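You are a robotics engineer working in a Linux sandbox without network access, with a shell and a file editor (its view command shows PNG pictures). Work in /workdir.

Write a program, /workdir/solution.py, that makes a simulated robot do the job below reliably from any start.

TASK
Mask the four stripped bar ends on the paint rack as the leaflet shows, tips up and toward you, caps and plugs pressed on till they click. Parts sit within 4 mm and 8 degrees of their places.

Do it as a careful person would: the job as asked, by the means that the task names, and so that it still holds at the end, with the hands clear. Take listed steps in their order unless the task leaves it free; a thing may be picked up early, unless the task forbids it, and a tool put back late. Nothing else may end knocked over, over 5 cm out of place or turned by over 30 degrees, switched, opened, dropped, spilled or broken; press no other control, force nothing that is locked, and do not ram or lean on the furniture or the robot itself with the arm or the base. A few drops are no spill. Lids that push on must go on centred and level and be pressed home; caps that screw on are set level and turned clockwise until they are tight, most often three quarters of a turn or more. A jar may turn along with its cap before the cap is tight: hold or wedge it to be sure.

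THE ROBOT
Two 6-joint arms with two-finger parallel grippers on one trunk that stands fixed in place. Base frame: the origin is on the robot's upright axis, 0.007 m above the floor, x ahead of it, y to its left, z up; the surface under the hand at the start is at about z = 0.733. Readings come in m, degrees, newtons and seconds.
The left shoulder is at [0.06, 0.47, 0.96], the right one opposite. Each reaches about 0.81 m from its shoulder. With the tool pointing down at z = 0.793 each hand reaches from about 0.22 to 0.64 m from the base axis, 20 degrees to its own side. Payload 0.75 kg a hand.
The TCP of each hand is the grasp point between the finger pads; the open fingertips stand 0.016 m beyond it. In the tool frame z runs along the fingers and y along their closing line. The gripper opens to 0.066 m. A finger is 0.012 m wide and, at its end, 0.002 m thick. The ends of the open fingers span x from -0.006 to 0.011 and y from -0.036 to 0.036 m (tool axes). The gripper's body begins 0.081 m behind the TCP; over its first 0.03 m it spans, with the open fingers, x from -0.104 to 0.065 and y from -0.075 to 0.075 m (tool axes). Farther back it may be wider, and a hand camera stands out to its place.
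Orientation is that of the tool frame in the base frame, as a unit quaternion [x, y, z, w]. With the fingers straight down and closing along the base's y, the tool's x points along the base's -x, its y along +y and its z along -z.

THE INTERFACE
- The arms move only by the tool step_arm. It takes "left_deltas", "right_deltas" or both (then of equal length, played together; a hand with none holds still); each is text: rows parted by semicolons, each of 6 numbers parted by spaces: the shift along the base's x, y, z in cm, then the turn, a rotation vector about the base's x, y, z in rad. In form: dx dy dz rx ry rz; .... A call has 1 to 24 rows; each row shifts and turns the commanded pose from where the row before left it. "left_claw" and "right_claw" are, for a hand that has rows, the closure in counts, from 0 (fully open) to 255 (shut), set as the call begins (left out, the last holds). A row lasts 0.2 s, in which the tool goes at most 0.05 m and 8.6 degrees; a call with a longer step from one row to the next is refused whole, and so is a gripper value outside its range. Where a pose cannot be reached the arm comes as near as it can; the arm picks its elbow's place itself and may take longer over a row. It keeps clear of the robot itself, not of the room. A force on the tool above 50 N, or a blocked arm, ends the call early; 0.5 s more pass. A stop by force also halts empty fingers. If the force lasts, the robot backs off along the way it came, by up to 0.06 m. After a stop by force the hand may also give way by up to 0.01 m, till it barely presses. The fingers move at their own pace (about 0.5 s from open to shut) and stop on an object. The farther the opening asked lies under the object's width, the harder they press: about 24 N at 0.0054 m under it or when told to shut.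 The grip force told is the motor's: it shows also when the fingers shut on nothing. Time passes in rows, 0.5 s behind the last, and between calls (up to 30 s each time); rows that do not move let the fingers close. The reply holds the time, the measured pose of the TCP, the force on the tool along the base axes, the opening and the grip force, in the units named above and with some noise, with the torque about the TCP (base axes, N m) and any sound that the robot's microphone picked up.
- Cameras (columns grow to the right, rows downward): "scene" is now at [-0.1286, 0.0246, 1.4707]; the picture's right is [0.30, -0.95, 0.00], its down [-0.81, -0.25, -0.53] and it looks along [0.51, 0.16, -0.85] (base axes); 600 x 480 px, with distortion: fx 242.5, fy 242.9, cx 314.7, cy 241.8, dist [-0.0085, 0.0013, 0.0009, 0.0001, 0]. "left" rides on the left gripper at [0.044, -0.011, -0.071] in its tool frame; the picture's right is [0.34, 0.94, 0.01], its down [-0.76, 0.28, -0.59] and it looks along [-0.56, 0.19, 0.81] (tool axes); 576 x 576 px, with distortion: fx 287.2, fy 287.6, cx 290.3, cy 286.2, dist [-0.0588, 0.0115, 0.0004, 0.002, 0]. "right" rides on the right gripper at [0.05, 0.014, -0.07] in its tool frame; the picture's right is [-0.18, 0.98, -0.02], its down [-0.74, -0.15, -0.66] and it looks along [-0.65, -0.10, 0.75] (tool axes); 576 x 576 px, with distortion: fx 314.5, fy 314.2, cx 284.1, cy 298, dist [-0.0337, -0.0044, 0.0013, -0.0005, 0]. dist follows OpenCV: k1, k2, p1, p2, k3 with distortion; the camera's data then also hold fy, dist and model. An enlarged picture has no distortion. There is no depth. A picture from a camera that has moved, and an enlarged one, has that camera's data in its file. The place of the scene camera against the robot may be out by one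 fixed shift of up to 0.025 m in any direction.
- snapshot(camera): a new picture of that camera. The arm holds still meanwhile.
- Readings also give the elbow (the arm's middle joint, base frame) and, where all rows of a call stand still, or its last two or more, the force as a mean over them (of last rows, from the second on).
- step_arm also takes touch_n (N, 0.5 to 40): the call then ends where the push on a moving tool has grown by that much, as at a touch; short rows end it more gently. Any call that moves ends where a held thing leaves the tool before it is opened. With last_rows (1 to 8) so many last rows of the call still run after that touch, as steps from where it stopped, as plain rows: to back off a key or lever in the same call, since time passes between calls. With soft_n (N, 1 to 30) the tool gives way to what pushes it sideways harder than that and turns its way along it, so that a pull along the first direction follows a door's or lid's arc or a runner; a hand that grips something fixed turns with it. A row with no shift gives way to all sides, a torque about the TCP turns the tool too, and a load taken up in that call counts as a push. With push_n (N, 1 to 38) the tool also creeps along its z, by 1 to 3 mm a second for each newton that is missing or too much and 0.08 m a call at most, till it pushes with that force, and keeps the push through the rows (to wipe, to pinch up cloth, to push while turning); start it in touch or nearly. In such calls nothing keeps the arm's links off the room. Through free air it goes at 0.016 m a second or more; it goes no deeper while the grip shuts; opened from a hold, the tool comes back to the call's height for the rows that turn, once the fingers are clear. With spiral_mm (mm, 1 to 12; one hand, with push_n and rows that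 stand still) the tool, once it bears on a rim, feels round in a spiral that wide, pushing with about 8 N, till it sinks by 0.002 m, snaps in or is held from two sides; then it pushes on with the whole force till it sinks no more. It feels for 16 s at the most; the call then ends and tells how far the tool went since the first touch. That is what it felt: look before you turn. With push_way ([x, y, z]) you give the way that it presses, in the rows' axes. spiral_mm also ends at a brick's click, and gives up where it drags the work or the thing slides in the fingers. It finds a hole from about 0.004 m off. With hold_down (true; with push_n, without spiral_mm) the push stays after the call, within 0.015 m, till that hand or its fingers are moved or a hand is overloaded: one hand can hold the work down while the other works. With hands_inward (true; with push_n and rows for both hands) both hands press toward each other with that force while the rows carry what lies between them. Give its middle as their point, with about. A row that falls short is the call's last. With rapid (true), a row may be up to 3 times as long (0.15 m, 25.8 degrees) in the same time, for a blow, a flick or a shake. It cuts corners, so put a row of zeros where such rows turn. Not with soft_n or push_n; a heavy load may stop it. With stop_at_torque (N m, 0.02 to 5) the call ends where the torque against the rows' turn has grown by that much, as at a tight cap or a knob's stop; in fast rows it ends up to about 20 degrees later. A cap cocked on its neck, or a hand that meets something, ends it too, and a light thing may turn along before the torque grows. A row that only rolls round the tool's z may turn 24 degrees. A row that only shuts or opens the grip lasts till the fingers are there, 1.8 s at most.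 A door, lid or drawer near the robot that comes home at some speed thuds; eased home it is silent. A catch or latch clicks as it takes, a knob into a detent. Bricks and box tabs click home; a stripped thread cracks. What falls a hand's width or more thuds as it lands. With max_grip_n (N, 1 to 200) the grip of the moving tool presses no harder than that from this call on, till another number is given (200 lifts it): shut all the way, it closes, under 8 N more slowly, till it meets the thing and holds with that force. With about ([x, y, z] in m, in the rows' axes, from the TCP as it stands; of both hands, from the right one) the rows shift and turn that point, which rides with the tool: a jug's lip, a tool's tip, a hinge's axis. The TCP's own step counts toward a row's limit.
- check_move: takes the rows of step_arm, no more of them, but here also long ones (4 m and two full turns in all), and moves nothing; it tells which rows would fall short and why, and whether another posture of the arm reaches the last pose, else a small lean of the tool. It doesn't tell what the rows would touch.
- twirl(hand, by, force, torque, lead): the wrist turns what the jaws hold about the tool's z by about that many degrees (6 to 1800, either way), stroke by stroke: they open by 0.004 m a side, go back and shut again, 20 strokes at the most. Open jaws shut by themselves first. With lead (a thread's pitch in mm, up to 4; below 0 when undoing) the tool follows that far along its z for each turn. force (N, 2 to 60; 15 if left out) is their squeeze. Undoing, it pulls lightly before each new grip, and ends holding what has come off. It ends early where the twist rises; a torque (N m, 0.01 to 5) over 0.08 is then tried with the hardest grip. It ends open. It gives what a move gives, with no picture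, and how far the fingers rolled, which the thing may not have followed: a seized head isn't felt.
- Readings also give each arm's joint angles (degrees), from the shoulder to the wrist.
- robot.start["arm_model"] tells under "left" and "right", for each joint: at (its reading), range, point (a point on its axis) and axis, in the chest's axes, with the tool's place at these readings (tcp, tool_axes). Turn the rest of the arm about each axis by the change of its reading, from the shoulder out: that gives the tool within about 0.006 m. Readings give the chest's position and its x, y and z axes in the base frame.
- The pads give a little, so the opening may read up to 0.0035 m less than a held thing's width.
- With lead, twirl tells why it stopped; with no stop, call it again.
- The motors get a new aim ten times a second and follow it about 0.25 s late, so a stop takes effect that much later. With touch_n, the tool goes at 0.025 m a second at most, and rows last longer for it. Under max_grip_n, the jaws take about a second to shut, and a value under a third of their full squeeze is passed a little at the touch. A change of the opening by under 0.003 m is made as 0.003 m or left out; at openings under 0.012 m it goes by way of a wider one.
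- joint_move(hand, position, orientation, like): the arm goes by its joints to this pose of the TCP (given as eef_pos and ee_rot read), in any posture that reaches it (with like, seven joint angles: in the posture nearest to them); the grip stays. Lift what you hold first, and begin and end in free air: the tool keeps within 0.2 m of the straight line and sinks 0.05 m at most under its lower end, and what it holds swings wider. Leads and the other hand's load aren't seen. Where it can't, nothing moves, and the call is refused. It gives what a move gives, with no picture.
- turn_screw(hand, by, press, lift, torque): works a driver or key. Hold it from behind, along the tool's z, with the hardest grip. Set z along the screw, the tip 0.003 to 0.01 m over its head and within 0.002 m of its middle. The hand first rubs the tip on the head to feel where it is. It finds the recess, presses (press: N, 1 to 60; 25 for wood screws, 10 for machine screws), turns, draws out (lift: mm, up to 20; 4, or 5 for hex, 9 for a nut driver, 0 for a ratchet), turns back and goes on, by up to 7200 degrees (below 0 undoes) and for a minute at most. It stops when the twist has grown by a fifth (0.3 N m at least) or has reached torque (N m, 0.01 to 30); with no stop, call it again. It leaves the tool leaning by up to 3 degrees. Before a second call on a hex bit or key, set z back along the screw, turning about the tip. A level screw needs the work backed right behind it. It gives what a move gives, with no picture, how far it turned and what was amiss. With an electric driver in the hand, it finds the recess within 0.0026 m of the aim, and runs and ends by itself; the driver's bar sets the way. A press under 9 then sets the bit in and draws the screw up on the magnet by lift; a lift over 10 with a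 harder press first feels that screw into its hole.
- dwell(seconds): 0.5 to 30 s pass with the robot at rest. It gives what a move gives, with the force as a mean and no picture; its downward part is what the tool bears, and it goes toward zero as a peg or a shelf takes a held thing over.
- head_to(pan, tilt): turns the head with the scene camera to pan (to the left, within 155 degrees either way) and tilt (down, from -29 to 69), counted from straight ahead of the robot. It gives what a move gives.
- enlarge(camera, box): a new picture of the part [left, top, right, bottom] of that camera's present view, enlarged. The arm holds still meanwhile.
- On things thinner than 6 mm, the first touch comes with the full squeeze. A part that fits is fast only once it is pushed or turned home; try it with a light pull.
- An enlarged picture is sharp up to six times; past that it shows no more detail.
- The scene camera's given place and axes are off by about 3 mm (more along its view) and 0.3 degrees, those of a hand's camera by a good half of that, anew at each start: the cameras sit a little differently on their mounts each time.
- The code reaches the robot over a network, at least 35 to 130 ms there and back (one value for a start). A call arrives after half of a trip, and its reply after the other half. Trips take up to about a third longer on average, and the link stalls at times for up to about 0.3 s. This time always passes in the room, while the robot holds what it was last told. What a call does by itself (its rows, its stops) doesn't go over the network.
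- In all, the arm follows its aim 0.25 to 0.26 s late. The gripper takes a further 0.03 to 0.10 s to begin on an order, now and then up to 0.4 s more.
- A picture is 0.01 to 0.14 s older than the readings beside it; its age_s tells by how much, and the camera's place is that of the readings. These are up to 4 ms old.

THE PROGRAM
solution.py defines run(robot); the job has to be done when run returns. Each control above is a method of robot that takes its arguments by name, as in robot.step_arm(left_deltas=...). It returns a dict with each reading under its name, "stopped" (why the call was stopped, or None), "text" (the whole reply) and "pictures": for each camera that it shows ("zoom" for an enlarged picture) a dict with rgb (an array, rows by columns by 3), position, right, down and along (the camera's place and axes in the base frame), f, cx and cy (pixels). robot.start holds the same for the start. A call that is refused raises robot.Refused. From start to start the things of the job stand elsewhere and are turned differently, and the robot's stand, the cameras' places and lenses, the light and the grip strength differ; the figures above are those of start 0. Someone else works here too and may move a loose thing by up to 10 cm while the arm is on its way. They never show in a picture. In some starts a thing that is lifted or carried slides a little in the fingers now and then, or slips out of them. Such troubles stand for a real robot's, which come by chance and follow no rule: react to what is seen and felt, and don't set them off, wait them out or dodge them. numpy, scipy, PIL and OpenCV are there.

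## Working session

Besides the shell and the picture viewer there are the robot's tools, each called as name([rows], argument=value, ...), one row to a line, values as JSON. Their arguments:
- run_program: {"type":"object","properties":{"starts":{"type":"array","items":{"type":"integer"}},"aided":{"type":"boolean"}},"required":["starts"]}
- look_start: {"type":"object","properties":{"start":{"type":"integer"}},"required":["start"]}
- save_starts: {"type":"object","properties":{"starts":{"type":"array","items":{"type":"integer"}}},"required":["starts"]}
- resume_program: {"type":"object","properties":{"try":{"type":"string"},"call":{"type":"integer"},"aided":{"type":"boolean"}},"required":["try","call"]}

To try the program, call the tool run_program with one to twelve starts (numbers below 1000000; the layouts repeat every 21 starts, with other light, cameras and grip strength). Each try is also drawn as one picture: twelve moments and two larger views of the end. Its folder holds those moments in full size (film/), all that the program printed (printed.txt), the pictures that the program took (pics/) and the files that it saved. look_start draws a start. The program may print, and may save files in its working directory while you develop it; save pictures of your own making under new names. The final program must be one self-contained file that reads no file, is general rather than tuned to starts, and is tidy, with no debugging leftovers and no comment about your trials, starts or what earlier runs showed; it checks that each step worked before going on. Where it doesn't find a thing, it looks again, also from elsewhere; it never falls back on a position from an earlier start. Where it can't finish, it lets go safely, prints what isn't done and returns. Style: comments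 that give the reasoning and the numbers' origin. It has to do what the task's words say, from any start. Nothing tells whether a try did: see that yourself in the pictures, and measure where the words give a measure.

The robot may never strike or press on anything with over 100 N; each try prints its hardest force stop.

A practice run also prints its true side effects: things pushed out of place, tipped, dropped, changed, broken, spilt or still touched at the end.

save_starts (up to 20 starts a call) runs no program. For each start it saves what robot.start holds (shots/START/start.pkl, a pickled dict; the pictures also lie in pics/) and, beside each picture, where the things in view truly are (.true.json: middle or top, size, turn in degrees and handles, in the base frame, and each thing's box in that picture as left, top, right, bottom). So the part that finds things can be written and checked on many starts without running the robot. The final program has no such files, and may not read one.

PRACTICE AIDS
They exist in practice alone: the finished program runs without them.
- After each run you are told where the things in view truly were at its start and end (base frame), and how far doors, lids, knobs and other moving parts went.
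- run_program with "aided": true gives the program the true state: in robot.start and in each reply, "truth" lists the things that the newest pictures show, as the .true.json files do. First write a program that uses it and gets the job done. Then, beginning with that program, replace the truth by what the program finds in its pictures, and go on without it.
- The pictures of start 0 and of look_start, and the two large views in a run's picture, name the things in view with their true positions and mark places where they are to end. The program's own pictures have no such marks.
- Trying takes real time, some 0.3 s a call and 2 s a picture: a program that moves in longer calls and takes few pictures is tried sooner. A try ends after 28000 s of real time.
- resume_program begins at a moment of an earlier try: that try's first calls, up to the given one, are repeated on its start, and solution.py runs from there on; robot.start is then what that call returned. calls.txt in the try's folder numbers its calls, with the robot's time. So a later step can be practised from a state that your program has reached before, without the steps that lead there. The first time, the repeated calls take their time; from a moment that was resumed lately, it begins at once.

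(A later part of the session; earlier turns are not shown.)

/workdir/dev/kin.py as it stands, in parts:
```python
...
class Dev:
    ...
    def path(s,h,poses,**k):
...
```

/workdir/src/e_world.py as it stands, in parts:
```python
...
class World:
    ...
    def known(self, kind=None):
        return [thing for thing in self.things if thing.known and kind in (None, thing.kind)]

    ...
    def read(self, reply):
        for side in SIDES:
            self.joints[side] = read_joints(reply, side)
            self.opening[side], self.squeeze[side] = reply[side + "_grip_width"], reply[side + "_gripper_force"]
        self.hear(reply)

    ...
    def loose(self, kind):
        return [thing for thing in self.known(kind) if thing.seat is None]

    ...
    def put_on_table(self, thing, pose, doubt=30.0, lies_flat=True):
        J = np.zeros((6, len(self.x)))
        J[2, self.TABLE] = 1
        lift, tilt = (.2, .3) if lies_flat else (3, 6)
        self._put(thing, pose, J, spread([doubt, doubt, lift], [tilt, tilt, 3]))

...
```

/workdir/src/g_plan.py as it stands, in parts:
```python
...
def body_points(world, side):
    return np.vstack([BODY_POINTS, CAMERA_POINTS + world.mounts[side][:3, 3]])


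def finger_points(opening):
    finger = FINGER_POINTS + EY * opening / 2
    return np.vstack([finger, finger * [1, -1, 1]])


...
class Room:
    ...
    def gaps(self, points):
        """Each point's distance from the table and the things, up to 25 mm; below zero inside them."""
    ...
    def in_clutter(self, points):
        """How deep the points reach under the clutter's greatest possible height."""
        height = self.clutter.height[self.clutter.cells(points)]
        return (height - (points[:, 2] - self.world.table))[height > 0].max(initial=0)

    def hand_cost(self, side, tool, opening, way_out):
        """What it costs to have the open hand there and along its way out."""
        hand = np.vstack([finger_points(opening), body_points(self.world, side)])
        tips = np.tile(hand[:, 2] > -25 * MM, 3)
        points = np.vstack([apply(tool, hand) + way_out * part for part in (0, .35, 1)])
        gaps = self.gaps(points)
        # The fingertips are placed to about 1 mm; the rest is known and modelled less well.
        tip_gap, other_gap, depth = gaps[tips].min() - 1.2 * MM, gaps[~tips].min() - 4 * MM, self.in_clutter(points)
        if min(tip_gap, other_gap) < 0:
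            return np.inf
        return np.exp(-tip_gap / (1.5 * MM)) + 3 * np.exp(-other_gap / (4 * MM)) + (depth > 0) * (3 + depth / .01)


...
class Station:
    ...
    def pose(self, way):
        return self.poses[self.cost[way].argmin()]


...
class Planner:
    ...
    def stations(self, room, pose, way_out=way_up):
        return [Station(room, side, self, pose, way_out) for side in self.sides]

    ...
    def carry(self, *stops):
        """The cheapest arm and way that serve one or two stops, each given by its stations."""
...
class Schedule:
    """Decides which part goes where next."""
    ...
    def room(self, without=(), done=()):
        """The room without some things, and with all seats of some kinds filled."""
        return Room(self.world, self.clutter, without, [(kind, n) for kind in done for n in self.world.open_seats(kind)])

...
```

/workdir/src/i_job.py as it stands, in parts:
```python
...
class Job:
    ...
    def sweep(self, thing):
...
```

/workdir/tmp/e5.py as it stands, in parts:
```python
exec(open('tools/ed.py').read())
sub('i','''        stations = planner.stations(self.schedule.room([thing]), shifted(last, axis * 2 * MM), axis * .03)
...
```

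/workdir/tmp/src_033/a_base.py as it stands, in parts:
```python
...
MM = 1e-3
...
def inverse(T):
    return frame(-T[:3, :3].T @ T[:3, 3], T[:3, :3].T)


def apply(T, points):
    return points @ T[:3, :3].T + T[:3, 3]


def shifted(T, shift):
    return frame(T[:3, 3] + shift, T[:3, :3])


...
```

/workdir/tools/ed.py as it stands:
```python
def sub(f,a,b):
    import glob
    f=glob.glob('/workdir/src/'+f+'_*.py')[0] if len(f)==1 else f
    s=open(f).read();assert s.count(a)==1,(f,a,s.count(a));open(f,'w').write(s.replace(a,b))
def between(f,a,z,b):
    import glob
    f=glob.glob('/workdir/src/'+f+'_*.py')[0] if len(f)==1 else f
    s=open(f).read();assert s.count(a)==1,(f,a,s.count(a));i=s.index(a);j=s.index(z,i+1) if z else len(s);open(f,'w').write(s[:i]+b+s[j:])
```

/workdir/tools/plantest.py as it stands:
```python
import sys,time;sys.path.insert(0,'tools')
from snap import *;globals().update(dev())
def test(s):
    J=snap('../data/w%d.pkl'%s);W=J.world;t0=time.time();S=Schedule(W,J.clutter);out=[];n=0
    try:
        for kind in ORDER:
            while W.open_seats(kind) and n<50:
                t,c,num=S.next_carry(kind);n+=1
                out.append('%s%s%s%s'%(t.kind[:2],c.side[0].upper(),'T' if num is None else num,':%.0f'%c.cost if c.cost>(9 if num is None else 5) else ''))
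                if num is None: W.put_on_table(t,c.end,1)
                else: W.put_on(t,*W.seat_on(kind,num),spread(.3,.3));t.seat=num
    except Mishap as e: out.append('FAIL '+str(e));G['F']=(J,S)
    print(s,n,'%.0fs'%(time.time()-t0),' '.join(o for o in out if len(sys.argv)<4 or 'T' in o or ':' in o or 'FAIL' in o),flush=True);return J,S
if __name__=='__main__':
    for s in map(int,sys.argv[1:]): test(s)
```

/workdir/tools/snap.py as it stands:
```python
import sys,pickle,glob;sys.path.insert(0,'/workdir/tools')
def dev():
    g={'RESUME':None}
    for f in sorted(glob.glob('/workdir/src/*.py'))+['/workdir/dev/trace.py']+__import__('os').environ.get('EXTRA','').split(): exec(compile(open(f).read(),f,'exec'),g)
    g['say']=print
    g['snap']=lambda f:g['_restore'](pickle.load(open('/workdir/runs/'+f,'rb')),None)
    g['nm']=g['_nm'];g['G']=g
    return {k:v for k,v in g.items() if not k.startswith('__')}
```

```bash
cd /workdir && export OMP_NUM_THREADS=1 && cat > tmp/sc.py <<'E'
import sys,time,glob,os;sys.path.insert(0,'tools')
from snap import *;globals().update(dev())
rows=[]
for d in sorted(glob.glob('runs/0[123]*_start*')):
    s=sorted(glob.glob(d+'/s0*.pkl'))
    if not s: continue
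    try:
        J=snap(s[0][5:]);n=int(d.split('start')[1]);rows.append((n%21,n,round(J.world.scale,3)))
    except Exception as e: pass
from itertools import groupby
for k,g in groupby(sorted(set(rows)),key=lambda r:r[0]): print(k,[(n,float(s)) for _,n,s in g])
E
timeout 400 python -u tmp/sc.py
```

```text
0 [(0, 1.042), (210, 1.045), (231, 1.047)]
1 [(1, 0.96), (211, 0.959), (232, 0.958)]
2 [(2, 0.945), (212, 0.946), (233, 0.944)]
3 [(3, 0.957), (3, 0.959), (213, 0.959), (234, 0.957)]
4 [(4, 0.995), (4, 0.998), (214, 0.995), (214, 0.996), (235, 0.995)]
5 [(5, 0.963), (236, 0.96)]
6 [(6, 1.063), (237, 1.061), (300, 1.064)]
7 [(7, 1.011), (238, 1.012), (301, 1.015)]
8 [(8, 1.042), (239, 1.041), (239, 1.045), (302, 1.041), (302, 1.045)]
9 [(9, 1.002), (240, 1.004)]
10 [(10, 0.986), (10, 1.009), (241, 0.988), (304, 0.989)]
11 [(11, 0.956), (11, 0.983), (242, 0.953)]
12 [(12, 1.073), (12, 1.078), (222, 1.076), (243, 1.079)]
13 [(13, 1.028), (13, 1.035), (244, 1.027)]
14 [(14, 1.005), (14, 1.007), (14, 1.01), (245, 1.008)]
15 [(15, 0.954), (15, 0.977), (246, 0.952), (309, 0.949)]
16 [(16, 0.981), (16, 1.002), (247, 0.979), (310, 0.983)]
17 [(17, 0.996), (17, 1.016)]
18 [(18, 1.071), (207, 1.049)]
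19 [(19, 1.034), (208, 1.022)]
20 [(230, 1.096)]
```

```bash
cd /workdir && export OMP_NUM_THREADS=1 && cat > tmp/e.py <<'E'
exec(open('tools/ed.py').read())
sub('g','''        # The fingertips are placed to about 1 mm; the rest is known and modelled less well.
        tip_gap, other_gap, depth = gaps[tips].min() - 1.2 * MM, gaps[~tips].min() - 4 * MM, self.in_clutter(points)
        if min(tip_gap, other_gap) < 0:
            return np.inf
        return np.exp(-tip_gap / (1.5 * MM)) + 3 * np.exp(-other_gap / (4 * MM)) + (depth > 0) * (3 + depth / .01)
''','''        # The fingertips are placed to about 1 mm. The rest is known less well, and comes within 4 mm only as a last resort.
        tip_gap, other_gap, depth = gaps[tips].min() - 1.2 * MM, gaps[~tips].min() - 4 * MM, self.in_clutter(points)
        if gaps.min() < 1.2 * MM:
            return np.inf
        return (np.exp(-tip_gap / (1.5 * MM)) + 3 * np.exp(-other_gap / (4 * MM)) + 6 * (other_gap < 0)
                + (depth > 0) * (3 + depth / .01))
''')
E
python tmp/e.py; cat > tmp/l9.py <<'E'
import sys,time;sys.path.insert(0,'tools')
from snap import *;globals().update(dev())
rng=np.random.default_rng(0)
for f in ('../data/w9.pkl','033_start240/s0033.pkl','021_start9/s0032.pkl'):
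  for k in range(5):
    J=snap(f);W=J.world;S=Schedule(W,J.clutter)
    cap=[t for t in W.loose('cap') if abs(W.pose(t)[0,3]-.633)<.01][0]
    d=np.r_[rng.normal(0,.7,2),0]*MM*(k>0)
    W.put_on_table(cap,shifted(W.pose(cap),d),1)
    pl=S.planners['cap']
    c=pl.carry(pl.stations(S.room([cap]),W.pose(cap)))
    txt=''
    if c.side:
        tool=c.start@inverse(c.held);hand = np.vstack([finger_points(c.opening), body_points(W,'left')]);p=apply(tool,hand);g=S.room([cap]).gaps(p)
        rack=[t for t in W.known() if t.kind=='rack'][0]
        txt=(tool[:3,2].round(2),(g.min()*1000).round(1),(hand[g.argmin()]*1000).round(),(apply(inverse(W.pose(rack)),p[g.argmin()])*1000).round(1))
    print(f,(d*1000).round(1),c.side,round(c.cost,1),txt)
    if k==0:
        try:
            c,w=S.sweep(cap);print('  sweep',c.side,c.cost,(c.end-c.start)[:3,3].round(3),w.round(3))
        except Mishap as e: print('  ',e)
E
timeout 500 python -u tmp/l9.py
```

```text
../data/w9.pkl [ 0. -0.  0.] left 14.9 (array([ 0.56, -0.32, -0.77]), np.float64(1.3), array([ 25., -26., -36.]), array([-0.3, 35.1, 37.8]))
  sweep left 13.986250386225892 [0.017 0.029 0.   ] [0.    0.    0.045]
../data/w9.pkl [0.4 0.1 0. ] left 15.1 (array([ 0.66, -0.21, -0.72]), np.float64(2.2), array([ 25., -27., -43.]), array([-1.8, 25.3, 41.9]))
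../data/w9.pkl [-0.4  0.3  0. ] left 15.4 (array([ 0.66, -0.21, -0.72]), np.float64(1.8), array([ 27.,  38., -43.]), array([ 5.2, 89.6, 39.9]))
../data/w9.pkl [0.9 0.7 0. ] left 14.2 (array([ 0.56, -0.32, -0.77]), np.float64(1.7), array([ 25., -26., -36.]), array([ 0.5, 35.9, 37.8]))
../data/w9.pkl [-0.5 -0.9  0. ] left 15.0 (array([ 0.66, -0.21, -0.72]), np.float64(2.2), array([ 27.,  38., -43.]), array([ 5.3, 88.5, 39.9]))
033_start240/s0033.pkl [-0.  0.  0.] left 15.3 (array([ 0.56, -0.32, -0.77]), np.float64(1.2), array([ 25., -26., -36.]), array([ 0.9, 35.6, 36.7]))
  sweep left 4.147730399120584 [ 0.017 -0.029  0.   ] [0.    0.    0.045]
033_start240/s0033.pkl [-1.6 -0.2  0. ] left 16.3 (array([ 0.66, -0.21, -0.72]), np.float64(1.4), array([ 29.,  38., -49.]), array([-0.4, 89.8, 41.9]))
033_start240/s0033.pkl [-0.9 -0.5  0. ] left 18.4 (array([ 0.56, -0.32, -0.77]), np.float64(1.7), array([ 25., -35., -33.]), array([-0.6, 25.4, 37.1]))
033_start240/s0033.pkl [-0.4 -0.2  0. ] left 16.0 (array([ 0.6 , -0.35, -0.72]), np.float64(1.3), array([ 25., -26., -36.]), array([ 0.5, 35.3, 35.7]))
033_start240/s0033.pkl [0.3 0.7 0. ] left 14.5 (array([ 0.56, -0.32, -0.77]), np.float64(1.9), array([ 25., -38., -33.]), array([-1.4, 25. , 35. ]))
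021_start9/s0032.pkl [-0.  0.  0.] left 14.6 (array([ 0.56, -0.32, -0.77]), np.float64(1.6), array([ 25., -26., -36.]), array([ 0.9, 35.9, 36.5]))
  sweep left 14.921560624108702 [0.017 0.029 0.   ] [0.    0.    0.045]
021_start9/s0032.pkl [-0.5  0.2  0. ] left 14.5 (array([ 0.56, -0.32, -0.77]), np.float64(1.7), array([ 15., -30.,  -3.]), array([25.6, 22.4, 17.1]))
021_start9/s0032.pkl [0.6 0.1 0. ] left 14.2 (array([ 0.56, -0.32, -0.77]), np.float64(1.8), array([ 15., -30.,  -3.]), array([26.7, 22.4, 17.1]))
021_start9/s0032.pkl [-0.5 -0.6  0. ] left 16.1 (array([ 0.6 , -0.35, -0.72]), np.float64(1.2), array([ 25., -26., -36.]), array([ 0.4, 35.2, 35.5]))
021_start9/s0032.pkl [-0.3  0.2  0. ] left 14.6 (array([ 0.56, -0.32, -0.77]), np.float64(1.7), array([ 25., -26., -36.]), array([ 0.6, 36. , 36.5]))
```

```bash
cd /workdir && export OMP_NUM_THREADS=1 && sed -i "s/t,c,num=S.next_carry(kind);n+=1/t,c,num=S.next_carry(kind);n+=1\n                if not c.side: raise Mishap('no carry for '+t.kind)/" tools/plantest.py && ls data/w*.pkl | wc -l && timeout 570 python -u tools/plantest.py $(seq 9 19) 2>&1 | grep -v ^PLAN
```

```text
20
9 21 11s caLT:17
10 23 14s caRT baLT plLT
11 22 11s plLT plLT
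12 22 19s caRT baLT
13 20 8s 
14 22 11s caLT plRT
15 20 10s 
16 22 20s caLT caLT plL2:5
17 21 12s caRT baR1:7
18 21 20s caLT
19 23 11s caLT caLT baRT
```

```bash
cd /workdir && export OMP_NUM_THREADS=1 && timeout 300 python -u tools/plantest.py $(seq 0 8) 2>&1 | grep -v ^PLAN; timeout 270 python -u tools/mock.py 9 hang=1 2>&1 | tail -8 | cut -c1-200
```

```text
0 21 42s plRT
1 21 6s baRT plL2:5
2 21 10s caRT
3 23 22s caRT baLT caLT
4 23 28s caRT caRT baL3:6 baLT
5 23 16s caLT baR0:5 caR0:6 plRT plRT
6 23 21s caRT caRT baLT
7 23 22s caRT caLT plLT
8 25 30s coRT caRT caLT baLT plLT
PRESS 222 r 14.5 off high 4 w 23 tilt 16
PRESS 249 r 14.5 off high -0 w 25 tilt 10
Setback: a bar end's mouth doesn't show where it was
Setback: a mounted plug doesn't show where it was
Setback: the bar isn't where it was
Setback: a collar is nowhere to be seen
Setback: a collar is nowhere to be seen
Setback: a collar is nowhere to be seen
```

```bash
cd /workdir && cat src/h_arm.py; cat tools/build.py
```

```text
# ---------------------------------------------------------------- moving

def friction(q):
    """How far each joint's command has to lead it to move it, and how far gravity takes it along.

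    Measured by reversing the joints; both grow with the lever of the weight that a joint bears.
    """
    forearm = .7 * FOREARM * np.sin(q[1] + q[2])
    whole = forearm + UPPER_ARM[0] * np.cos(q[1]) + UPPER_ARM[2] * np.sin(q[1])
    return (np.array([.12, .5 + 1.65 * whole, .33 + .5 * forearm, .06, .16, .02]) * DEG,
            np.array([0, 3 * whole, 2.7 * forearm, 0, 0, 0]) * DEG)


STIFFNESS = np.array([43, 265, 227, 78, 37, 10.4])      # N m a radian, from how the joints give under load
SCATTER = np.array([.06, .12, .16, .05, .1, .05]) * DEG  # of where a joint that was moved comes to rest
STILL = np.zeros(6)


def past_straight_wrist(path):
    """The robot finds its joints from the poses, which near a straight wrist leave both rolls open.

    So the wrist is taken through there in one row of 8 degrees, with the other joints at rest.
    """
    path = path[:1] + [q for q in path[1:-1] if abs(q[4]) > 4 * DEG] + path[-1:]
    safe = path[:1]
    for a, b in zip(path, path[1:]):
        if a[4] * b[4] < 0:
            straight = a + (b - a) * a[4] / (a[4] - b[4])
            safe += [straight + np.eye(6)[4] * np.sign(q[4]) * 4 * DEG for q in (a, b)]
        safe.append(b)
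    return safe


class Arm:
    """Moves one tool to true poses.

    A joint starts to move only once its command leads it by its friction band. So the rows carry
    that lead along, and turn it round wherever the joint turns round. The joints are also springs
    of very different stiffness: to push straight, each is wound up by its own share of the force.
    """

    def __init__(self, robot, world, side):
        self.robot, self.world, self.side = robot, world, side
        self.lens = robot.start["pictures"][side]
        self.lead = np.zeros(6)    # command less joint angle, without gravity's share
        self.strain = np.zeros(6)  # the part of the lead that is meant to push
        self.asked = WIDEST        # the opening that the grip was last told
        self.parted = WIDEST       # the opening that the fingers came with, and let go with
        self.wary = False          # it was stopped, and hasn't got away from there yet
        self.reply = robot.start

    @property
    def q(self):
        return self.world.joints[self.side] + self.world.x[World.OFFSETS[self.side]]

    @property
    def tool(self):
        return self.world.tool(self.side)[0]

    @property
    def opening(self):
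        return self.world.opening[self.side]

    @property
    def holds(self):
        return self.opening > self.asked + .5 * MM and self.world.squeeze[self.side] > 2

    def joints_for(self, tool, roll_near):
        q = arm_joints(self.side, nudged(tool, -self.world.x[World.WOBBLE[self.side]]), roll_near)
        if not ((q > JOINT_LOW) & (q < JOINT_HIGH)).all():
            raise Mishap("a pose is out of the %s arm's reach" % self.side)
        return q

    def send(self, rows, opening=None, **options):
        """Play rows of twists (m, rad)."""
        if opening is not None:
            self.asked = opening
            options[self.side + "_claw"] = int(np.clip(round(255 * (1 - opening / WIDEST)), 0, 255))
        for first in range(0, len(rows), 24):
            options[self.side + "_deltas"] = ";".join(
                "%.2f %.2f %.2f %.3f %.3f %.3f" % (*row[:3] * 100, *row[3:]) for row in rows[first:first + 24])
            self.reply = self.robot.step_arm(**options)
            self.world.read(self.reply)
            stopped = self.reply["stopped"]
            if stopped or "out of reach" in self.reply["text"]:
                self.lead, self.strain = STILL, STILL  # the robot has set the command to where the arm is
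                self.wary = bool(stopped)
                raise (Mishap if stopped else FellShort)("the %s arm was %s" % (self.side, stopped or "out of reach"))

    def rows(self, commands):
        """Rows that take the command from the first of these true joint angles through the others.

        A stop takes effect 0.25 s late. So a hand that may still be caught sets out slowly.
        """
        offsets = self.world.x[World.OFFSETS[self.side]]
        at, *goals = (arm_pose(self.side, q)[0] for q in past_straight_wrist([q - offsets for q in commands]))
        rows = []
        for goal in goals:
            whole, stride = twist_between(at, goal), .006 if self.wary and len(rows) < 14 else .049
            for left in range(int(max(np.linalg.norm(whole[:3]) / stride, np.linalg.norm(whole[3:]) / .147)), -1, -1):
                row = twist_between(at, goal) / (left + 1)
                rows.append(np.r_[row[:3].round(4), row[3:].round(3)])  # as the robot rounds them
                at = nudged(at, rows[-1])
        return rows

    def follow(self, path, opening=None, strain=None):
        """Go through a list of true joint angles; in touch with something if a strain is given."""
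        start = q = self.q
        band, sag = friction(q)
        # A joint that is to stay is eased off its band's edge, or the command's jitter would move it.
        idle = np.maximum(band - 2.5 * SCATTER, 0)
        lead, way = np.clip(self.lead - self.strain, -idle, idle), np.zeros(6)
        commands, strains = [q + self.lead - sag], np.linspace(self.strain, STILL if strain is None else strain, len(path) + 1)
        for goal, self.strain in zip(path, strains[1:]):
            way = np.where(abs(goal - q) > .02 * DEG, np.sign(goal - q), way)
            if len(commands) == 1:
                commands.append(q + np.where(way, way * band, lead) + strains[0] - sag)
            q, (band, sag) = goal, friction(goal)
            commands.append(q + np.where(way, way * band, lead) + self.strain - sag)
        self.send(self.rows(commands) + [STILL], opening)
        self.lead = commands[-1] + sag - self.q
        if strain is None:  # in free air a joint that has moved shows where its band ends
            gone = abs(self.q - start)
            self.wary &= gone[:3].max() < 5 * DEG
            trust = np.clip(gone / DEG, .4, 1) * (gone > SCATTER / 2) * abs(way)
            self.lead = np.clip(self.lead + trust * (way * band - self.lead), -band, band)

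    def line(self, goal, step=10 * MM, **options):
        start, path = self.tool, [self.q]
        whole = twist_between(start, goal)
        n = int(max(np.linalg.norm(whole[:3]) / step, np.linalg.norm(whole[3:]) / .1)) + 1
        for i in range(n):
            path.append(self.joints_for(nudged(start, whole * (i + 1) / n), path[-1][3]))
        self.follow(eased(path)[1:], **options)

    def correction(self, goal, point, axis, across, along):
        """How far the tool's `point` is from where goal puts it, in units of the given distances
        (and of 0.7 degrees), and the joint angles that set it right.

        Each of the big joints scatters by a mm at the tool, so it is moved only where that pays.
        """
        weight = np.eye(6) / (.7 * DEG)
        weight[:3, :3] = (np.eye(3) - np.outer(axis, axis)) / across + np.outer(axis, axis) / along
        weight = weight @ lever(goal[:3, :3] @ point)
        now, per_joint = arm_pose(self.side, self.q)
        error, A = weight @ twist_between(self.tool, goal), weight @ per_joint
        choices = []
        for big in product((0, 1), repeat=3):
            used, change, rest = A * np.r_[big, 1, 1, 1], np.zeros(6), error
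            for _ in range(2):
                change += np.linalg.solve(used.T @ used + np.eye(6) / (8 * DEG) ** 2, used.T @ rest)
                rest = error - weight @ twist_between(now, arm_pose(self.side, self.q + change)[0])
            choices.append((rest @ rest + np.sum((used * SCATTER) ** 2) / 2, tuple(change)))
        return max(np.linalg.norm(error[:3]), np.linalg.norm(error[3:]) / 1.5), self.q + min(choices)[1]

    def settle(self, goal, point=PAD, axis=EZ, across=.7 * MM, along=1.2 * MM, tries=8):
        """Edge the tool on until its `point` is within these distances of where goal puts it.

        Returns whether it came near that. A hand that stays 7 mm off is caught, and isn't driven on.
        """
        for done in range(tries + 1):
            error, q = self.correction(goal, point, axis, across, along)
            caught = done > 0 and np.linalg.norm(apply(goal, point) - apply(self.tool, point)) > 7 * MM
            if error < 1 + .08 * done or caught or done == tries:
                return error < 3 and not caught
            self.follow([q])

    def back_off(self, goal):
        """Draw back from something in the way. The first move may do little more than take the load off."""
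        for _ in range(2):
            self.line(goal, 6 * MM)

    def pushing(self, force, point):
        """The strain with which the tool pushes by this force at its `point`."""
        tool, per_joint = arm_pose(self.side, self.q)
        return force @ (lever(tool[:3, :3] @ point) @ per_joint)[:3] / STIFFNESS

    def wiggle(self, q, point):
        """A path round these joint angles on which the wrist takes the tool's `point` about 2 mm out."""
        tool, per_joint = arm_pose(self.side, q)
        levers = np.linalg.norm((lever(tool[:3, :3] @ point) @ per_joint)[:3, 3:5], axis=0)
        roll, pitch = np.eye(6)[3:5] * np.minimum(2 * MM / levers, DEG)[:, None]
        return [q + pitch, q + roll, q - pitch, q - roll, q]

    def bear_on(self, q, direction, point, forces):
        """From these joint angles push with each of the forces in turn, till something clicks or gives way.

        The command is moved against any sideways drift of the tool's `point`. Returns the last force.
        """
        world, (band, sag) = self.world, friction(q)
        snaps, (tool, per_joint) = world.snaps[world.at_pin], arm_pose(self.side, q)
        per_shift = np.linalg.pinv(lever(tool[:3, :3] @ point) @ per_joint, .005)[:, :3]
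        with suppress(Mishap):  # the robot's own limit may end the push
            for force in forces:
                self.strain = self.pushing(direction * force, point)
                command = q + self.strain + np.clip(2 * self.strain, -band, band) - sag
                self.send(self.rows([self.q + self.lead - sag, command]) + [STILL])
                self.lead = command + sag - self.q
                drift = apply(arm_pose(self.side, self.q)[0], point) - apply(tool, point)
                if world.snaps[world.at_pin] > snaps or np.linalg.norm(drift) > 9 * MM:
                    break
                q = q - .6 * per_shift @ (drift - direction * (drift @ direction))
            self.relax()
        return force

    def relax(self):
        """Stop pushing, so that the hand won't jump when it lets go."""
        if self.strain.any() or (abs(self.lead) > friction(self.q)[0] + .7 * DEG).any():
            self.follow([self.q], strain=STILL)

    def grip(self, opening, gently=False):
        """Under a force limit the fingers close more slowly, and so don't strike what they are to hold lightly."""
        limit = 14 if gently else 200
        try:
            self.send(2 * [STILL], opening, max_grip_n=limit)
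        except Mishap:  # a jolt as the fingers meet a part can stop the call
            self.send(2 * [STILL], opening, max_grip_n=limit)

    def picture(self, points=None):
        """A picture from this hand, enlarged on these points if there are any."""
        world, lens = self.world, self.lens
        size = np.shape(lens["rgb"])[0]
        middle, half = np.full(2, size / 2), size / 2
        if points is not None:
            seen = apply(inverse(self.tool @ world.mounts[self.side]), points)
            seen[:, 2] = np.maximum(seen[:, 2], .02)
            pixels = np.clip(lens["f"] * seen[:, :2] / seen[:, 2:] + (lens["cx"], lens["cy"]), 0, size)
            half = min(np.ptp(pixels, axis=0).max() / 2 + lens["f"] * .025 / seen[:, 2].mean(), half)
            middle = np.clip((pixels.min(0) + pixels.max(0)) / 2, half, size - half)
        box = [int(edge) for edge in np.r_[middle - half, middle + half]]
        reply = self.robot.enlarge(camera=self.side, box=box)
        world.hear(reply)
        picture = Picture(self.side, reply["pictures"]["zoom"])
        tool = picture.told @ inverse(world.mounts[self.side])
        world.joints[self.side] = refined_joints(self.side, world.joints[self.side], tool)
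        world.prepare(picture)
        return picture


import sys,glob
# build.py final | dev [snapshot.pkl|-] [experiment.py]
s=''.join(open(f).read() for f in sorted(glob.glob('/workdir/src/*.py')));a=sys.argv[1:]+['-','-']
if a[0]!='final':
    s+=open('/workdir/dev/trace.py').read()+'RESUME=%r\n'%(None if a[1]=='-' else '/workdir/'+a[1])
    if a[2:] and a[2]!='-': s+=open(a[2]).read()
compile(s,'s','exec');open('/workdir/solution.py','w').write(s);print(s.count('\n'),'lines')
```

```bash
cd /workdir && cat tools/log.sh; grep -n -i "setback\|mishap" runs/mock9/say.txt | head; tail -n 120 runs/mock9/say.txt | cut -c1-170 | grep -v "settle\|line" | head -90
```

```text
#!/bin/bash
# log.sh run [from] [to] [width]
grep -v '^  File\|^    [a-zA-Z~^]\|^   *[~^]' /workdir/runs/$1/say.txt | awk -v a=${2:-0} -v b=${3:-99999} '($1+0>=a && $1+0<=b) || $1!~/^[0-9]/' | sed 's/  */ /g;s/\[ /[/g;s/ \]/]/g' | cut -c1-${4:-170}
755: 553  771.9    MISHAP a bar end's mouth doesn't show where it was
1001: 738 1034.3    MISHAP a mounted plug doesn't show where it was
1100: 760 1074.9    MISHAP the bar isn't where it was
1266: 794 1142.1      MISHAP a collar is nowhere to be seen
1396: 828 1210.5      MISHAP a collar is nowhere to be seen
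1509: 863 1287.6      MISHAP a collar is nowhere to be seen
 835 1214.6    sight plug1 q 0.42 #148/330 [ 20.8 154.7 -17.6] [ -6.6 -12.   -6. ]
 835 1214.6    sight plug1 None None
 835 1214.6    search_by_hand ..
 836 1218.9      travel right [ 0.36 -0.06  0.99] [ 0.1 -0.2 -0.1] [-0.1  0.   0. ] q [54. 32. 57. -0. 91. 44.] cpu 0.0
 837 1218.9      see right plug0:66/1 cap0:78/2 plug3:71/0 cap3:76/2 cap1:72/5 bar2:74/10 bar3:75/8 cap2:80/1 collar2:88/2 collar0:60/4 bar1:62/11  wob [ 0.1 -0.1  0.1] [
 837 1218.9      sight bar0 q 0.42 #31/180 [ 190.5   75.2 -233.7] [-89.3 -27.8  -7.8]
 837 1218.9      sight bar0 None None
 837 1218.9      sight bar0 q 0.99 #109/180 [ 432.7  167.2 -399.8] [-128.9   -0.8  118.3]
 837 1218.9      sight bar0 q 0.98 #177/180 [ 246.7   76.1 -592.3] [-20.9 129.8  21.2]
 837 1218.9      sight bar0 q 0.99 #108/180 [ 462.6  226.3 -786. ] [-128.7   -2.1  118.9]
 837 1218.9      sight bar0 q 0.96 #43/180 [309.   59.2 -80.3] [-71.1  35.9  51.8]
 837 1218.9      sight plug1 q 0.43 #0/32 [ 35.5 192.2 -44.2] [ 0.6 43.7 12.3]
 837 1218.9      sight plug1 None None
 837 1218.9      sight plug1 q 0.43 #1/32 [22.4 75.9 -5.9] [ -6.4 123.   14.4]
 837 1218.9      sight plug1 q 0.46 #0/32 [ 31.1   3.1 -24.1] [ 2.9 37.2 11. ]
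 837 1218.9      sight plug1 q 0.69 #32/330 [ 52.4 203.1 -42. ] [27.6  3.  25. ]
 837 1218.9      sight plug1 q 0.52 #4/330 [ 48.9 144.5 -49.8] [14.8  6.7 50.6]
 838 1223.2      travel right [ 0.3  -0.45  1.05] [ 0.1 -0.1  0.1] [-0. -0.  0.] q [  5. -22. 114.  -0.  88.   5.] cpu 0.0
 839 1227.1      travel left [0.44 0.18 0.99] [ 0.1 -0.1 -0.1] [-0. -0. -0.] q [-37.  25.  69.   0.  87. -27.] cpu 0.0
 840 1227.1      see left holder3:95/2 cap2:79/2 plug2:72/0 plug3:78/0 bar1:82/6 bar3:87/1 collar2:76/6 MISS plug1 wob [ 0.2  0.1 -0.1] [-0.  0. -0.]
 840 1227.1      sight collar1 None None
 840 1227.1      sight collar1 None None
 840 1227.1      sight collar1 None None
 840 1227.1      sight collar1 None None
 841 1231.0      travel left [0.3  0.45 1.05] [-0.  -0.1  0.1] [-0. -0.  0.] q [ -5. -22. 114.   0.  88.  -5.] cpu 0.0
 842 1234.9      travel right [ 0.44 -0.18  0.99] [ 0.1  0.1 -0.1] [-0. -0. -0.] q [ 37.  25.  69.  -0.  87. -43.] cpu 0.0
 843 1234.9      see right cap1:66/6 cap0:78/0 cap3:75/3 bar2:66/14 plug0:78/2 plug3:78/1 bar3:68/20 spindle3:89/1 collar0:84/4 collar3:84/2 MISS bar0 wob [ 0.2 -0.   0. 
 843 1234.9      sight collar1 None None
 843 1234.9      sight collar1 None None
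 844 1238.8      travel right [ 0.3  -0.45  1.05] [-0.1 -0.4  0.1] [-0.  0.  0.] q [  5. -22. 114.  -0.  88.   5.] cpu 0.0
 845 1242.5      travel left [0.44 0.42 0.99] [ 0.  -0.1 -0.1] [-0.  -0.  -0.1] q [-8.  6. 96.  0. 78. 73.] cpu 0.0
 846 1242.5      see left plug2:77/2  wob [ 0.   0.1 -0. ] [ 0. -0.  0.]
 846 1242.5      sight collar1 None None
 846 1242.5      sight collar1 None None
 846 1242.5      sight collar1 None None
 846 1242.5      sight collar1 None None
 846 1242.5      sight collar1 None None
 846 1242.5      sight collar1 None None
 846 1242.5      sight collar1 None None
 846 1242.5      sight collar1 None None
 847 1246.2      travel left [0.3  0.45 1.05] [0.1 0.4 0.1] [0.  0.1 0. ] q [ -5. -22. 114.  -0.  88.  -5.] cpu 0.0
 848 1249.7      travel right [ 0.36 -0.42  0.99] [ 0.1 -0.1 -0. ] [-0.1  0.  -0. ] q [  9.  -9. 113.  -0.  76. -70.] cpu 0.0
 849 1249.7      see right   wob [ 0. -0.  0.] [-0. -0.  0.]
 849 1249.7      sight collar1 None None
 849 1249.7      sight collar1 None None
 849 1249.7      sight collar1 None None
 849 1249.7      sight collar1 None None
 849 1249.7      sight collar1 None None
 849 1249.7      sight collar1 None None
 849 1249.7      sight collar1 q 0.55 #109/180 [236.4 473.  -76.2] [ 67.1 -54.   82.2]
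 849 1249.7      sight collar1 None None
 850 1253.2      travel right [ 0.3  -0.45  1.05] [-0.1  0.1  0. ] [-0. -0. -0.] q [  5. -22. 114.  -0.  88.   5.] cpu 0.0
 851 1257.3      travel left [0.52 0.3  0.99] [ 0.5 -0.2 -0.1] [-0.  -0.1 -0. ] q [-20.  27.  64.   0.  88.  60.] cpu 0.0
 852 1257.3      see left cap0:76/1 holder3:96/4 cap2:80/1 bar1:66/27 cap1:67/2 plug2:81/1 plug3:81/0 plug0:78/1 spindle1:98/1 collar2:88/4 MISS spindle0,plug1 wob [ 0.1 
 852 1257.3      sight collar1 None None
 852 1257.3      sight collar1 None None
 852 1257.3      sight collar1 None None
 852 1257.3      sight collar1 None None
 853 1261.2      travel left [0.36 0.42 0.99] [-0.1  0.1  0.1] [ 0.  -0.  -0.1] q [ -9.  -9. 113.   0.  76.  71.] cpu 0.0
 854 1261.2      see left   wob [ 0. -0. -0.] [ 0. -0. -0.]
 854 1261.2      sight collar1 None None
 854 1261.2      sight collar1 None None
 854 1261.2      sight collar1 None None
 854 1261.2      sight collar1 None None
 854 1261.2      sight collar1 None None
 854 1261.2      sight collar1 None None
 854 1261.2      sight collar1 None None
 854 1261.2      sight collar1 q 0.46 #148/180 [344.9 267.8 -39.2] [142.6   7.2 161.7]
 855 1264.7      travel left [0.3  0.45 1.05] [-0.   0.1 -0.1] [-0. -0.  0.] q [ -5. -22. 114.  -0.  88.  -5.] cpu 0.0
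 856 1270.0      travel right [ 0.52 -0.42  0.99] [ 0.1 -0.2 -0. ] [-0. -0. -0.] q [   6.   21.   74.   -0.   85. -134.] cpu 0.0
 857 1270.0      see right  MISS bar0 wob [ 0. -0.  0.] [-0. -0.  0.]
 857 1270.0      sight collar1 None None
 857 1270.0      sight collar1 None None
 857 1270.0      sight collar1 q 0.99 #116/180 [-176.1 -115.9  -21.8] [114.8   2.9 162.2]
 857 1270.0      sight collar1 q 0.98 #146/180 [-139.4   36.3  -31.1] [115.2   1.2 163.6]
 858 1275.3      travel right [ 0.3  -0.45  1.05] [-0.2 -0.   0.1] [-0. -0.  0.] q [  5. -22. 114.  -0.  88.   5.] cpu 0.0
 859 1279.6      travel left [0.36 0.06 0.99] [ 0.1 -0.1 -0.1] [-0.   0.1  0. ] q [-54.  32.  57.  -0.  91.  26.] cpu 0.0
 860 1279.6      see left holder3:97/0 plug3:65/1 plug0:75/1 bar2:76/9 cap2:75/1 bar1:78/6 plug2:64/1 cap1:77/2 bar3:77/14 cap3:77/0 collar2:83/3 rack2:50/1 MISS spindle0
 860 1279.6      sight collar1 None None
 860 1279.6      sight collar1 None None
 860 1279.6      sight collar1 None None
 860 1279.6      sight collar1 None None
 860 1279.6      sight collar1 None None
 862 1287.6      travel left [0.44 0.3  0.99] [-0.3 -0.4  0.3] [-0.  -0.1 -0.1] q [-24.  12.  88.   0.  80. -84.] cpu 0.0
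 863 1287.6      see left holder3:99/11  wob [-1.7  0.9 -0.4] [ 0.3  0.4 -0.1]
 863 1287.6      sight collar1 None None
 863 1287.6      sight collar1 None None
 863 1287.6      sight collar1 None None
 863 1287.6      sight collar1 None None
 863 1287.6      sight collar1 q 0.98 #148/180 [ 428.2 -320.6    1.3] [105.4  -2.6 180.1]
```

```bash
cd /workdir && cat src/f_search.py | sed -n '150,$p'
```

```text
        gap = (local[(abs(local[:, :2]) < size[:2] - 2.5 * MM).all(1), 2] - size[2]).min(initial=gap)
    return gap


def adopt(world, picture, thing, sighting, height=None):
    """Enter a thing where its line of sight has it that high over the table, or else at rest on something."""
    pose, eye = world.from_picture(picture, sighting.pose), world.camera(picture)[0][:3, 3]
    upright = thing.kind in BOARDS or pose[2, 2] > np.cos(10 * DEG)
    if upright:
        pose = standing(thing.kind, pose[:3, 3], heading(pose[:3, 0]))
    skin, ray = world.skin(thing.shape, pose), (pose[:3, 3] - eye) / (pose[2, 3] - eye[2])
    if height is None:
        lift = min(world.table - skin[:, 2].min() + steps(0, 18, .4) * MM,
                   key=lambda lift: abs(clearance(world, skin + ray * lift)) + .1 * abs(lift))
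    else:
        lift = world.table + height - pose[2, 3]
    # Its size in the picture tells its height to about 7 mm. What shows far higher is caught on other things.
    caught = not upright and lift < -16 * MM
    world.put_on_table(thing, pose if caught else shifted(pose, ray * lift), lies_flat=upright)
    world.loosen(thing.slot, spread(7 * caught, 0))
    thing.known = bool(world.absorb(picture, {thing: sighting}))
    if thing.known:
        world.add_cover(picture, thing)


def search_freedom(world, pose):
    """How far a fit may stray from a rough pose: mostly along the view, while the scale is vague."""
    freedom = spread(2, 2)
    freedom[:3, :3] += np.outer(pose[:3, 3], pose[:3, 3]) * (.04 if len(world.known()) < 3 else .006) ** 2
    return freedom


def is_taken(world, place):
    return any(np.linalg.norm(world.pose(thing)[:3, 3] - place) < .015 for thing in world.known() if thing.kind in ORDER)


def find_at(world, picture, kind, places, floor, height=None):
    """Enter the missing parts of a kind at those of the places where one shows best."""
    found = []
    for place in places:
        if not is_taken(world, place):
            yaws = np.arange(0, 360, 3) * DEG if kind == "bar" else [0]
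            poses = [world.to_picture(picture, standing(kind, place, yaw)) for yaw in yaws]
            sighting = picture.best_fit(SHAPES[kind], poses, 3 * MM, search_freedom(world, poses[0]))
            if sighting and sighting.quality > floor:
                found.append((sighting, place))
    for sighting, place in sorted(found, key=lambda entry: -entry[0].quality):
        if world.missing(kind) and not is_taken(world, place) and not is_double(picture, kind, sighting.pose):
            adopt(world, picture, world.missing(kind)[0], sighting, height)


def find_upright(world, picture, floor=.52):
    """Search a picture for the boards and upright parts whose places aren't known.

    A part's true outline fits with a quality of 0.55 to 0.9, a wrong one with up to about 0.5.
    """
    for kind in ("cap", "collar", "spindle", "bar"):
        if world.missing(kind):
            find_at(world, picture, kind, TopView(world, picture).circles(kind)[:18 if kind == "bar" else 50], floor)
    if not world.rack.known:  # it faces the robot
        boards = TopView(world, picture).boards(*BOARDS["rack"], np.arange(-36, 37, 1.2) * DEG)
        find_board(world, picture, world.rack, [standing("rack", *board) for board in boards[:12]])
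    holes = np.outer([-1.5, -.5, .5, 1.5], EY * PLUG_PITCH * world.scale * MM)
    if not world.holder.known:  # it is under a row of plugs, or at any angle under a last one
        tops = TopView(world, picture).circles("plug")[:20]
        pairs = [(a, heading(b - a) + np.pi / 2) for a, b in combinations(tops, 2)
                 if abs(np.linalg.norm(b - a) / (PLUG_PITCH * world.scale * MM) - [1, 2, 3]).min() < .12]
        for rows in (pairs, product(tops[:6], np.arange(0, 180, 2) * DEG)):
            if not world.holder.known:
                find_board(world, picture, world.holder, [standing("holder", *row) @ frame(hole) for row in rows for hole in holes])
    if world.holder.known and world.missing("plug"):
        height = HOLE_FLOOR * world.scale * MM
        find_at(world, picture, "plug", apply(world.pose(world.holder), holes + EZ * height), floor, height)


def find_board(world, picture, thing, poses):
    """A board's true outline fits with a quality of 0.75 or more, the grain of the table with up to 0.45."""
    poses = [world.to_picture(picture, pose) for pose in poses]
    sighting = poses and picture.best_fit(thing.shape, poses, 3 * MM, search_freedom(world, poses[0]), tries=5)
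    if sighting and sighting.quality > .55:
        adopt(world, picture, thing, sighting, 0)


def polished(picture, thing, sighting):
    """A fit reaches only 2 mm far. So try turns and distances round it, till nothing better turns up."""
    turns = [rot(np.multiply(turn, DEG)) for turn in product((-13, 0, 13), (-13, 0, 13), (-4, 0, 4))]
    while True:
        middle = apply(sighting.pose, thing.shape.skin.mean(0))
        poses = [frame(middle * distance, turn) @ frame(-middle) @ sighting.pose for turn in turns for distance in (.97, 1, 1.03)]
        better = picture.best_fit(thing.shape, poses, 4 * MM, spread(8, 8), thing, tries=6)
        if not better or better.merit < 1.02 * sighting.merit:
            return sighting
        sighting = better


def find_fallen(world, picture, thing, bare, floor):
    """Search a picture for a part that lies on any of its faces or leans on something."""
    kind, view = thing.kind, TopView(world, picture)
    if kind == "bar":
        leaning_ways = [rot(EX * roll * DEG) @ [slope, 0, -1] for roll in range(-120, 121, 30) for slope in (-.3, 0, .3, .6)]
    else:
        leaning_ways = [rot(EY * tilt * DEG) @ -EZ for tilt in range(15, 91 if kind == "collar" else 180, 15)]
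    reach, places, sightings = np.ptp(thing.shape.skin, axis=0).max() / 3 + 10 * MM, view.strays(kind, bare), []
    for downs, count in (([-EZ, *ON_SIDE[kind]] + [EZ] * (kind not in ("collar", "bar")), 6), (leaning_ways, 2)):
        for place in places[:count]:
            poses = [pose for down in downs for pose in lying(world, kind, place, down, 12 if reach < .03 else 6)]
            sighting = world.sight(picture, thing, poses, reach, spread(8, 8), .4)
            if sighting and view.share(bare, world.skin(thing.shape, world.from_picture(picture, sighting.pose))) > .6:
                sightings.append(sighting)
        if any(sighting.quality > (.75 if kind == "bar" else .62) for sighting in sightings):
            break
    sightings.sort(key=lambda sighting: -sighting.merit)
    if kind == "bar":
        sightings = [polished(picture, thing, sighting) for sighting in sightings[:3]]
    best = max(sightings, key=lambda sighting: sighting.merit, default=None)
    if best and best.quality > floor:
        adopt(world, picture, thing, best)


def find_on_seat(world, picture, thing, number, swing):
    """Look for a part anywhere along a seat or cocked at its mouth, a bar end swung by up to so many degrees."""
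    kind = thing.kind
    seat, travel = world.seat(kind, number), TRAVEL[kind] * world.scale * MM
    offsets = [frame(EZ * proud) for proud in steps(0, travel, 3 * MM)]
    offsets += [frame(EZ * (travel - depth * MM), rot(rot(EZ * way * DEG) @ EY * tilt * DEG))
                for depth, tilt in ((7, 8), (3, 8), (5, 16), (2, 16), (2, 25), (0, 34))
                for way in ((0,) if kind == "bar" else range(0, 360, 45 if tilt < 20 else 20))]
    poses = [seat @ frame(R=rot(EZ * yaw * DEG)) @ offset
             for yaw in (steps(-swing, swing, 4) if kind == "bar" else (0,)) for offset in offsets]
    sighting = world.sight(picture, thing, poses, 3 * MM, floor=.38 if thing.known else .45)
    if sighting:
        seen = inverse(seat) @ world.from_picture(picture, sighting.pose)
        straight = seat @ frame(EZ * (inverse(seat) @ poses[sighting.choice])[2, 3], rot(EZ * heading(seen[:3, 0])))
        world.put_on_seat(thing, number, poses[sighting.choice] if seen[2, 2] < np.cos(6 * DEG) else straight)
    thing.known = bool(sighting and world.absorb(picture, {thing: sighting}))
    # A click tells more than a picture. A bar end's height shows poorly, and its cap will press it home.
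    slack = 7 if kind in CLICKING and world.clicks_owed(number) <= 0 else 4.5 if kind == "bar" else 2.8
    thing.home = thing.known and world.proud(thing) < slack * MM
    for other in world.known():
        if thing.home and kind in ("bar", "cap") and other.kind in ("collar", "bar") and other.seat == number:
            other.home = True
    return thing.known


def find_swung(world, picture, thing, swing, floor=.45):
    """Look for a mounted bar end, or its plug, that may have swung by up to so many degrees."""
    pivot, yaws = world.seat("bar", thing.seat), steps(-swing, swing, 2.5) * DEG
    poses = [pivot @ frame(R=rot(EZ * yaw)) @ inverse(pivot) @ world.pose(thing) for yaw in yaws]
    sighting = world.sight(picture, thing, poses, 4 * MM, floor=floor)
    if not sighting:
        return False
    world.swing(thing.seat, yaws[sighting.choice])
    world.jostle(thing.seat)
    found = bool(world.absorb(picture, {thing: sighting}))
    world.prepare(picture)
    return found


def find_flipped(world, picture, cap):
    """A cap has nearly the same outline either way up. From close by, its bore tells which way it is.

    The bore's circle scores about 0.85 on the open face, and up to 0.45 on the closed one.
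    """
    pose, flip = world.expected(picture, cap)[0], frame(EZ * CAP_HEIGHT * MM, rot(EX * np.pi))
    closed = pose[:3, 3] @ pose[:3, 2] < 0
    face = pose @ flip if closed else pose
    (_, pixels, normals), per_mm = picture.outline(CAP_BORE, face, cap), picture.f * MM / face[2, 3]
    if len(pixels) > 30 and unit(face[:3, 3]) @ face[:3, 2] > .4:
        if (picture.shift_scores(pixels, normals, 1.5 * per_mm, per_mm)[0].max() > .55) == closed:
            world.put_on_table(cap, world.from_picture(picture, pose @ flip), 2, lies_flat=False)


def find_mounted(world, picture, kind):
    for number in world.open_seats(kind):
        base = world.seat_on(kind, number)[0]
        if world.missing(kind) and base and base.known:
            find_on_seat(world, picture, world.missing(kind)[0], number, 40)
    world.prepare(picture)


def find_missing(world, picture, bare, floor):
    """Search a picture for all whose place isn't known: on the open seats, upright, and fallen."""
    for kind in ORDER:
        find_mounted(world, picture, kind)
    find_upright(world, picture, max(floor, .52))
    for kind in ORDER:
        for thing in world.missing(kind):
            find_fallen(world, picture, thing, bare, floor)


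def stitched(tiles):
    """One picture's data from enlarged parts of the same view."""
    f = tiles[0]["f"]
    corners = np.array([(np.array(corner) - (tile["cx"], tile["cy"])) * f / tile["f"]
                        for tile in tiles for corner in ((0, 0), np.shape(tile["rgb"])[1::-1])])
    centre, size = -corners.min(0), tuple(int(n) for n in np.ptp(corners, axis=0))
    rgb = np.zeros(size[::-1] + (3,), np.uint8)
    for tile in tiles:
        zoom = f / tile["f"]
        place = np.c_[np.eye(2) * zoom, centre - zoom * np.array([tile["cx"], tile["cy"]])]
        source = np.ascontiguousarray(tile["rgb"], np.uint8)
        core = np.pad(np.ones(np.subtract(source.shape[:2], 6), np.uint8), 3)
        inner = cv2.warpAffine(core, place, size, flags=cv2.INTER_NEAREST) > 0
        rgb[inner] = cv2.warpAffine(source, place, size, flags=cv2.INTER_CUBIC)[inner]
    return dict(tiles[0], rgb=rgb, cx=centre[0], cy=centre[1])
```

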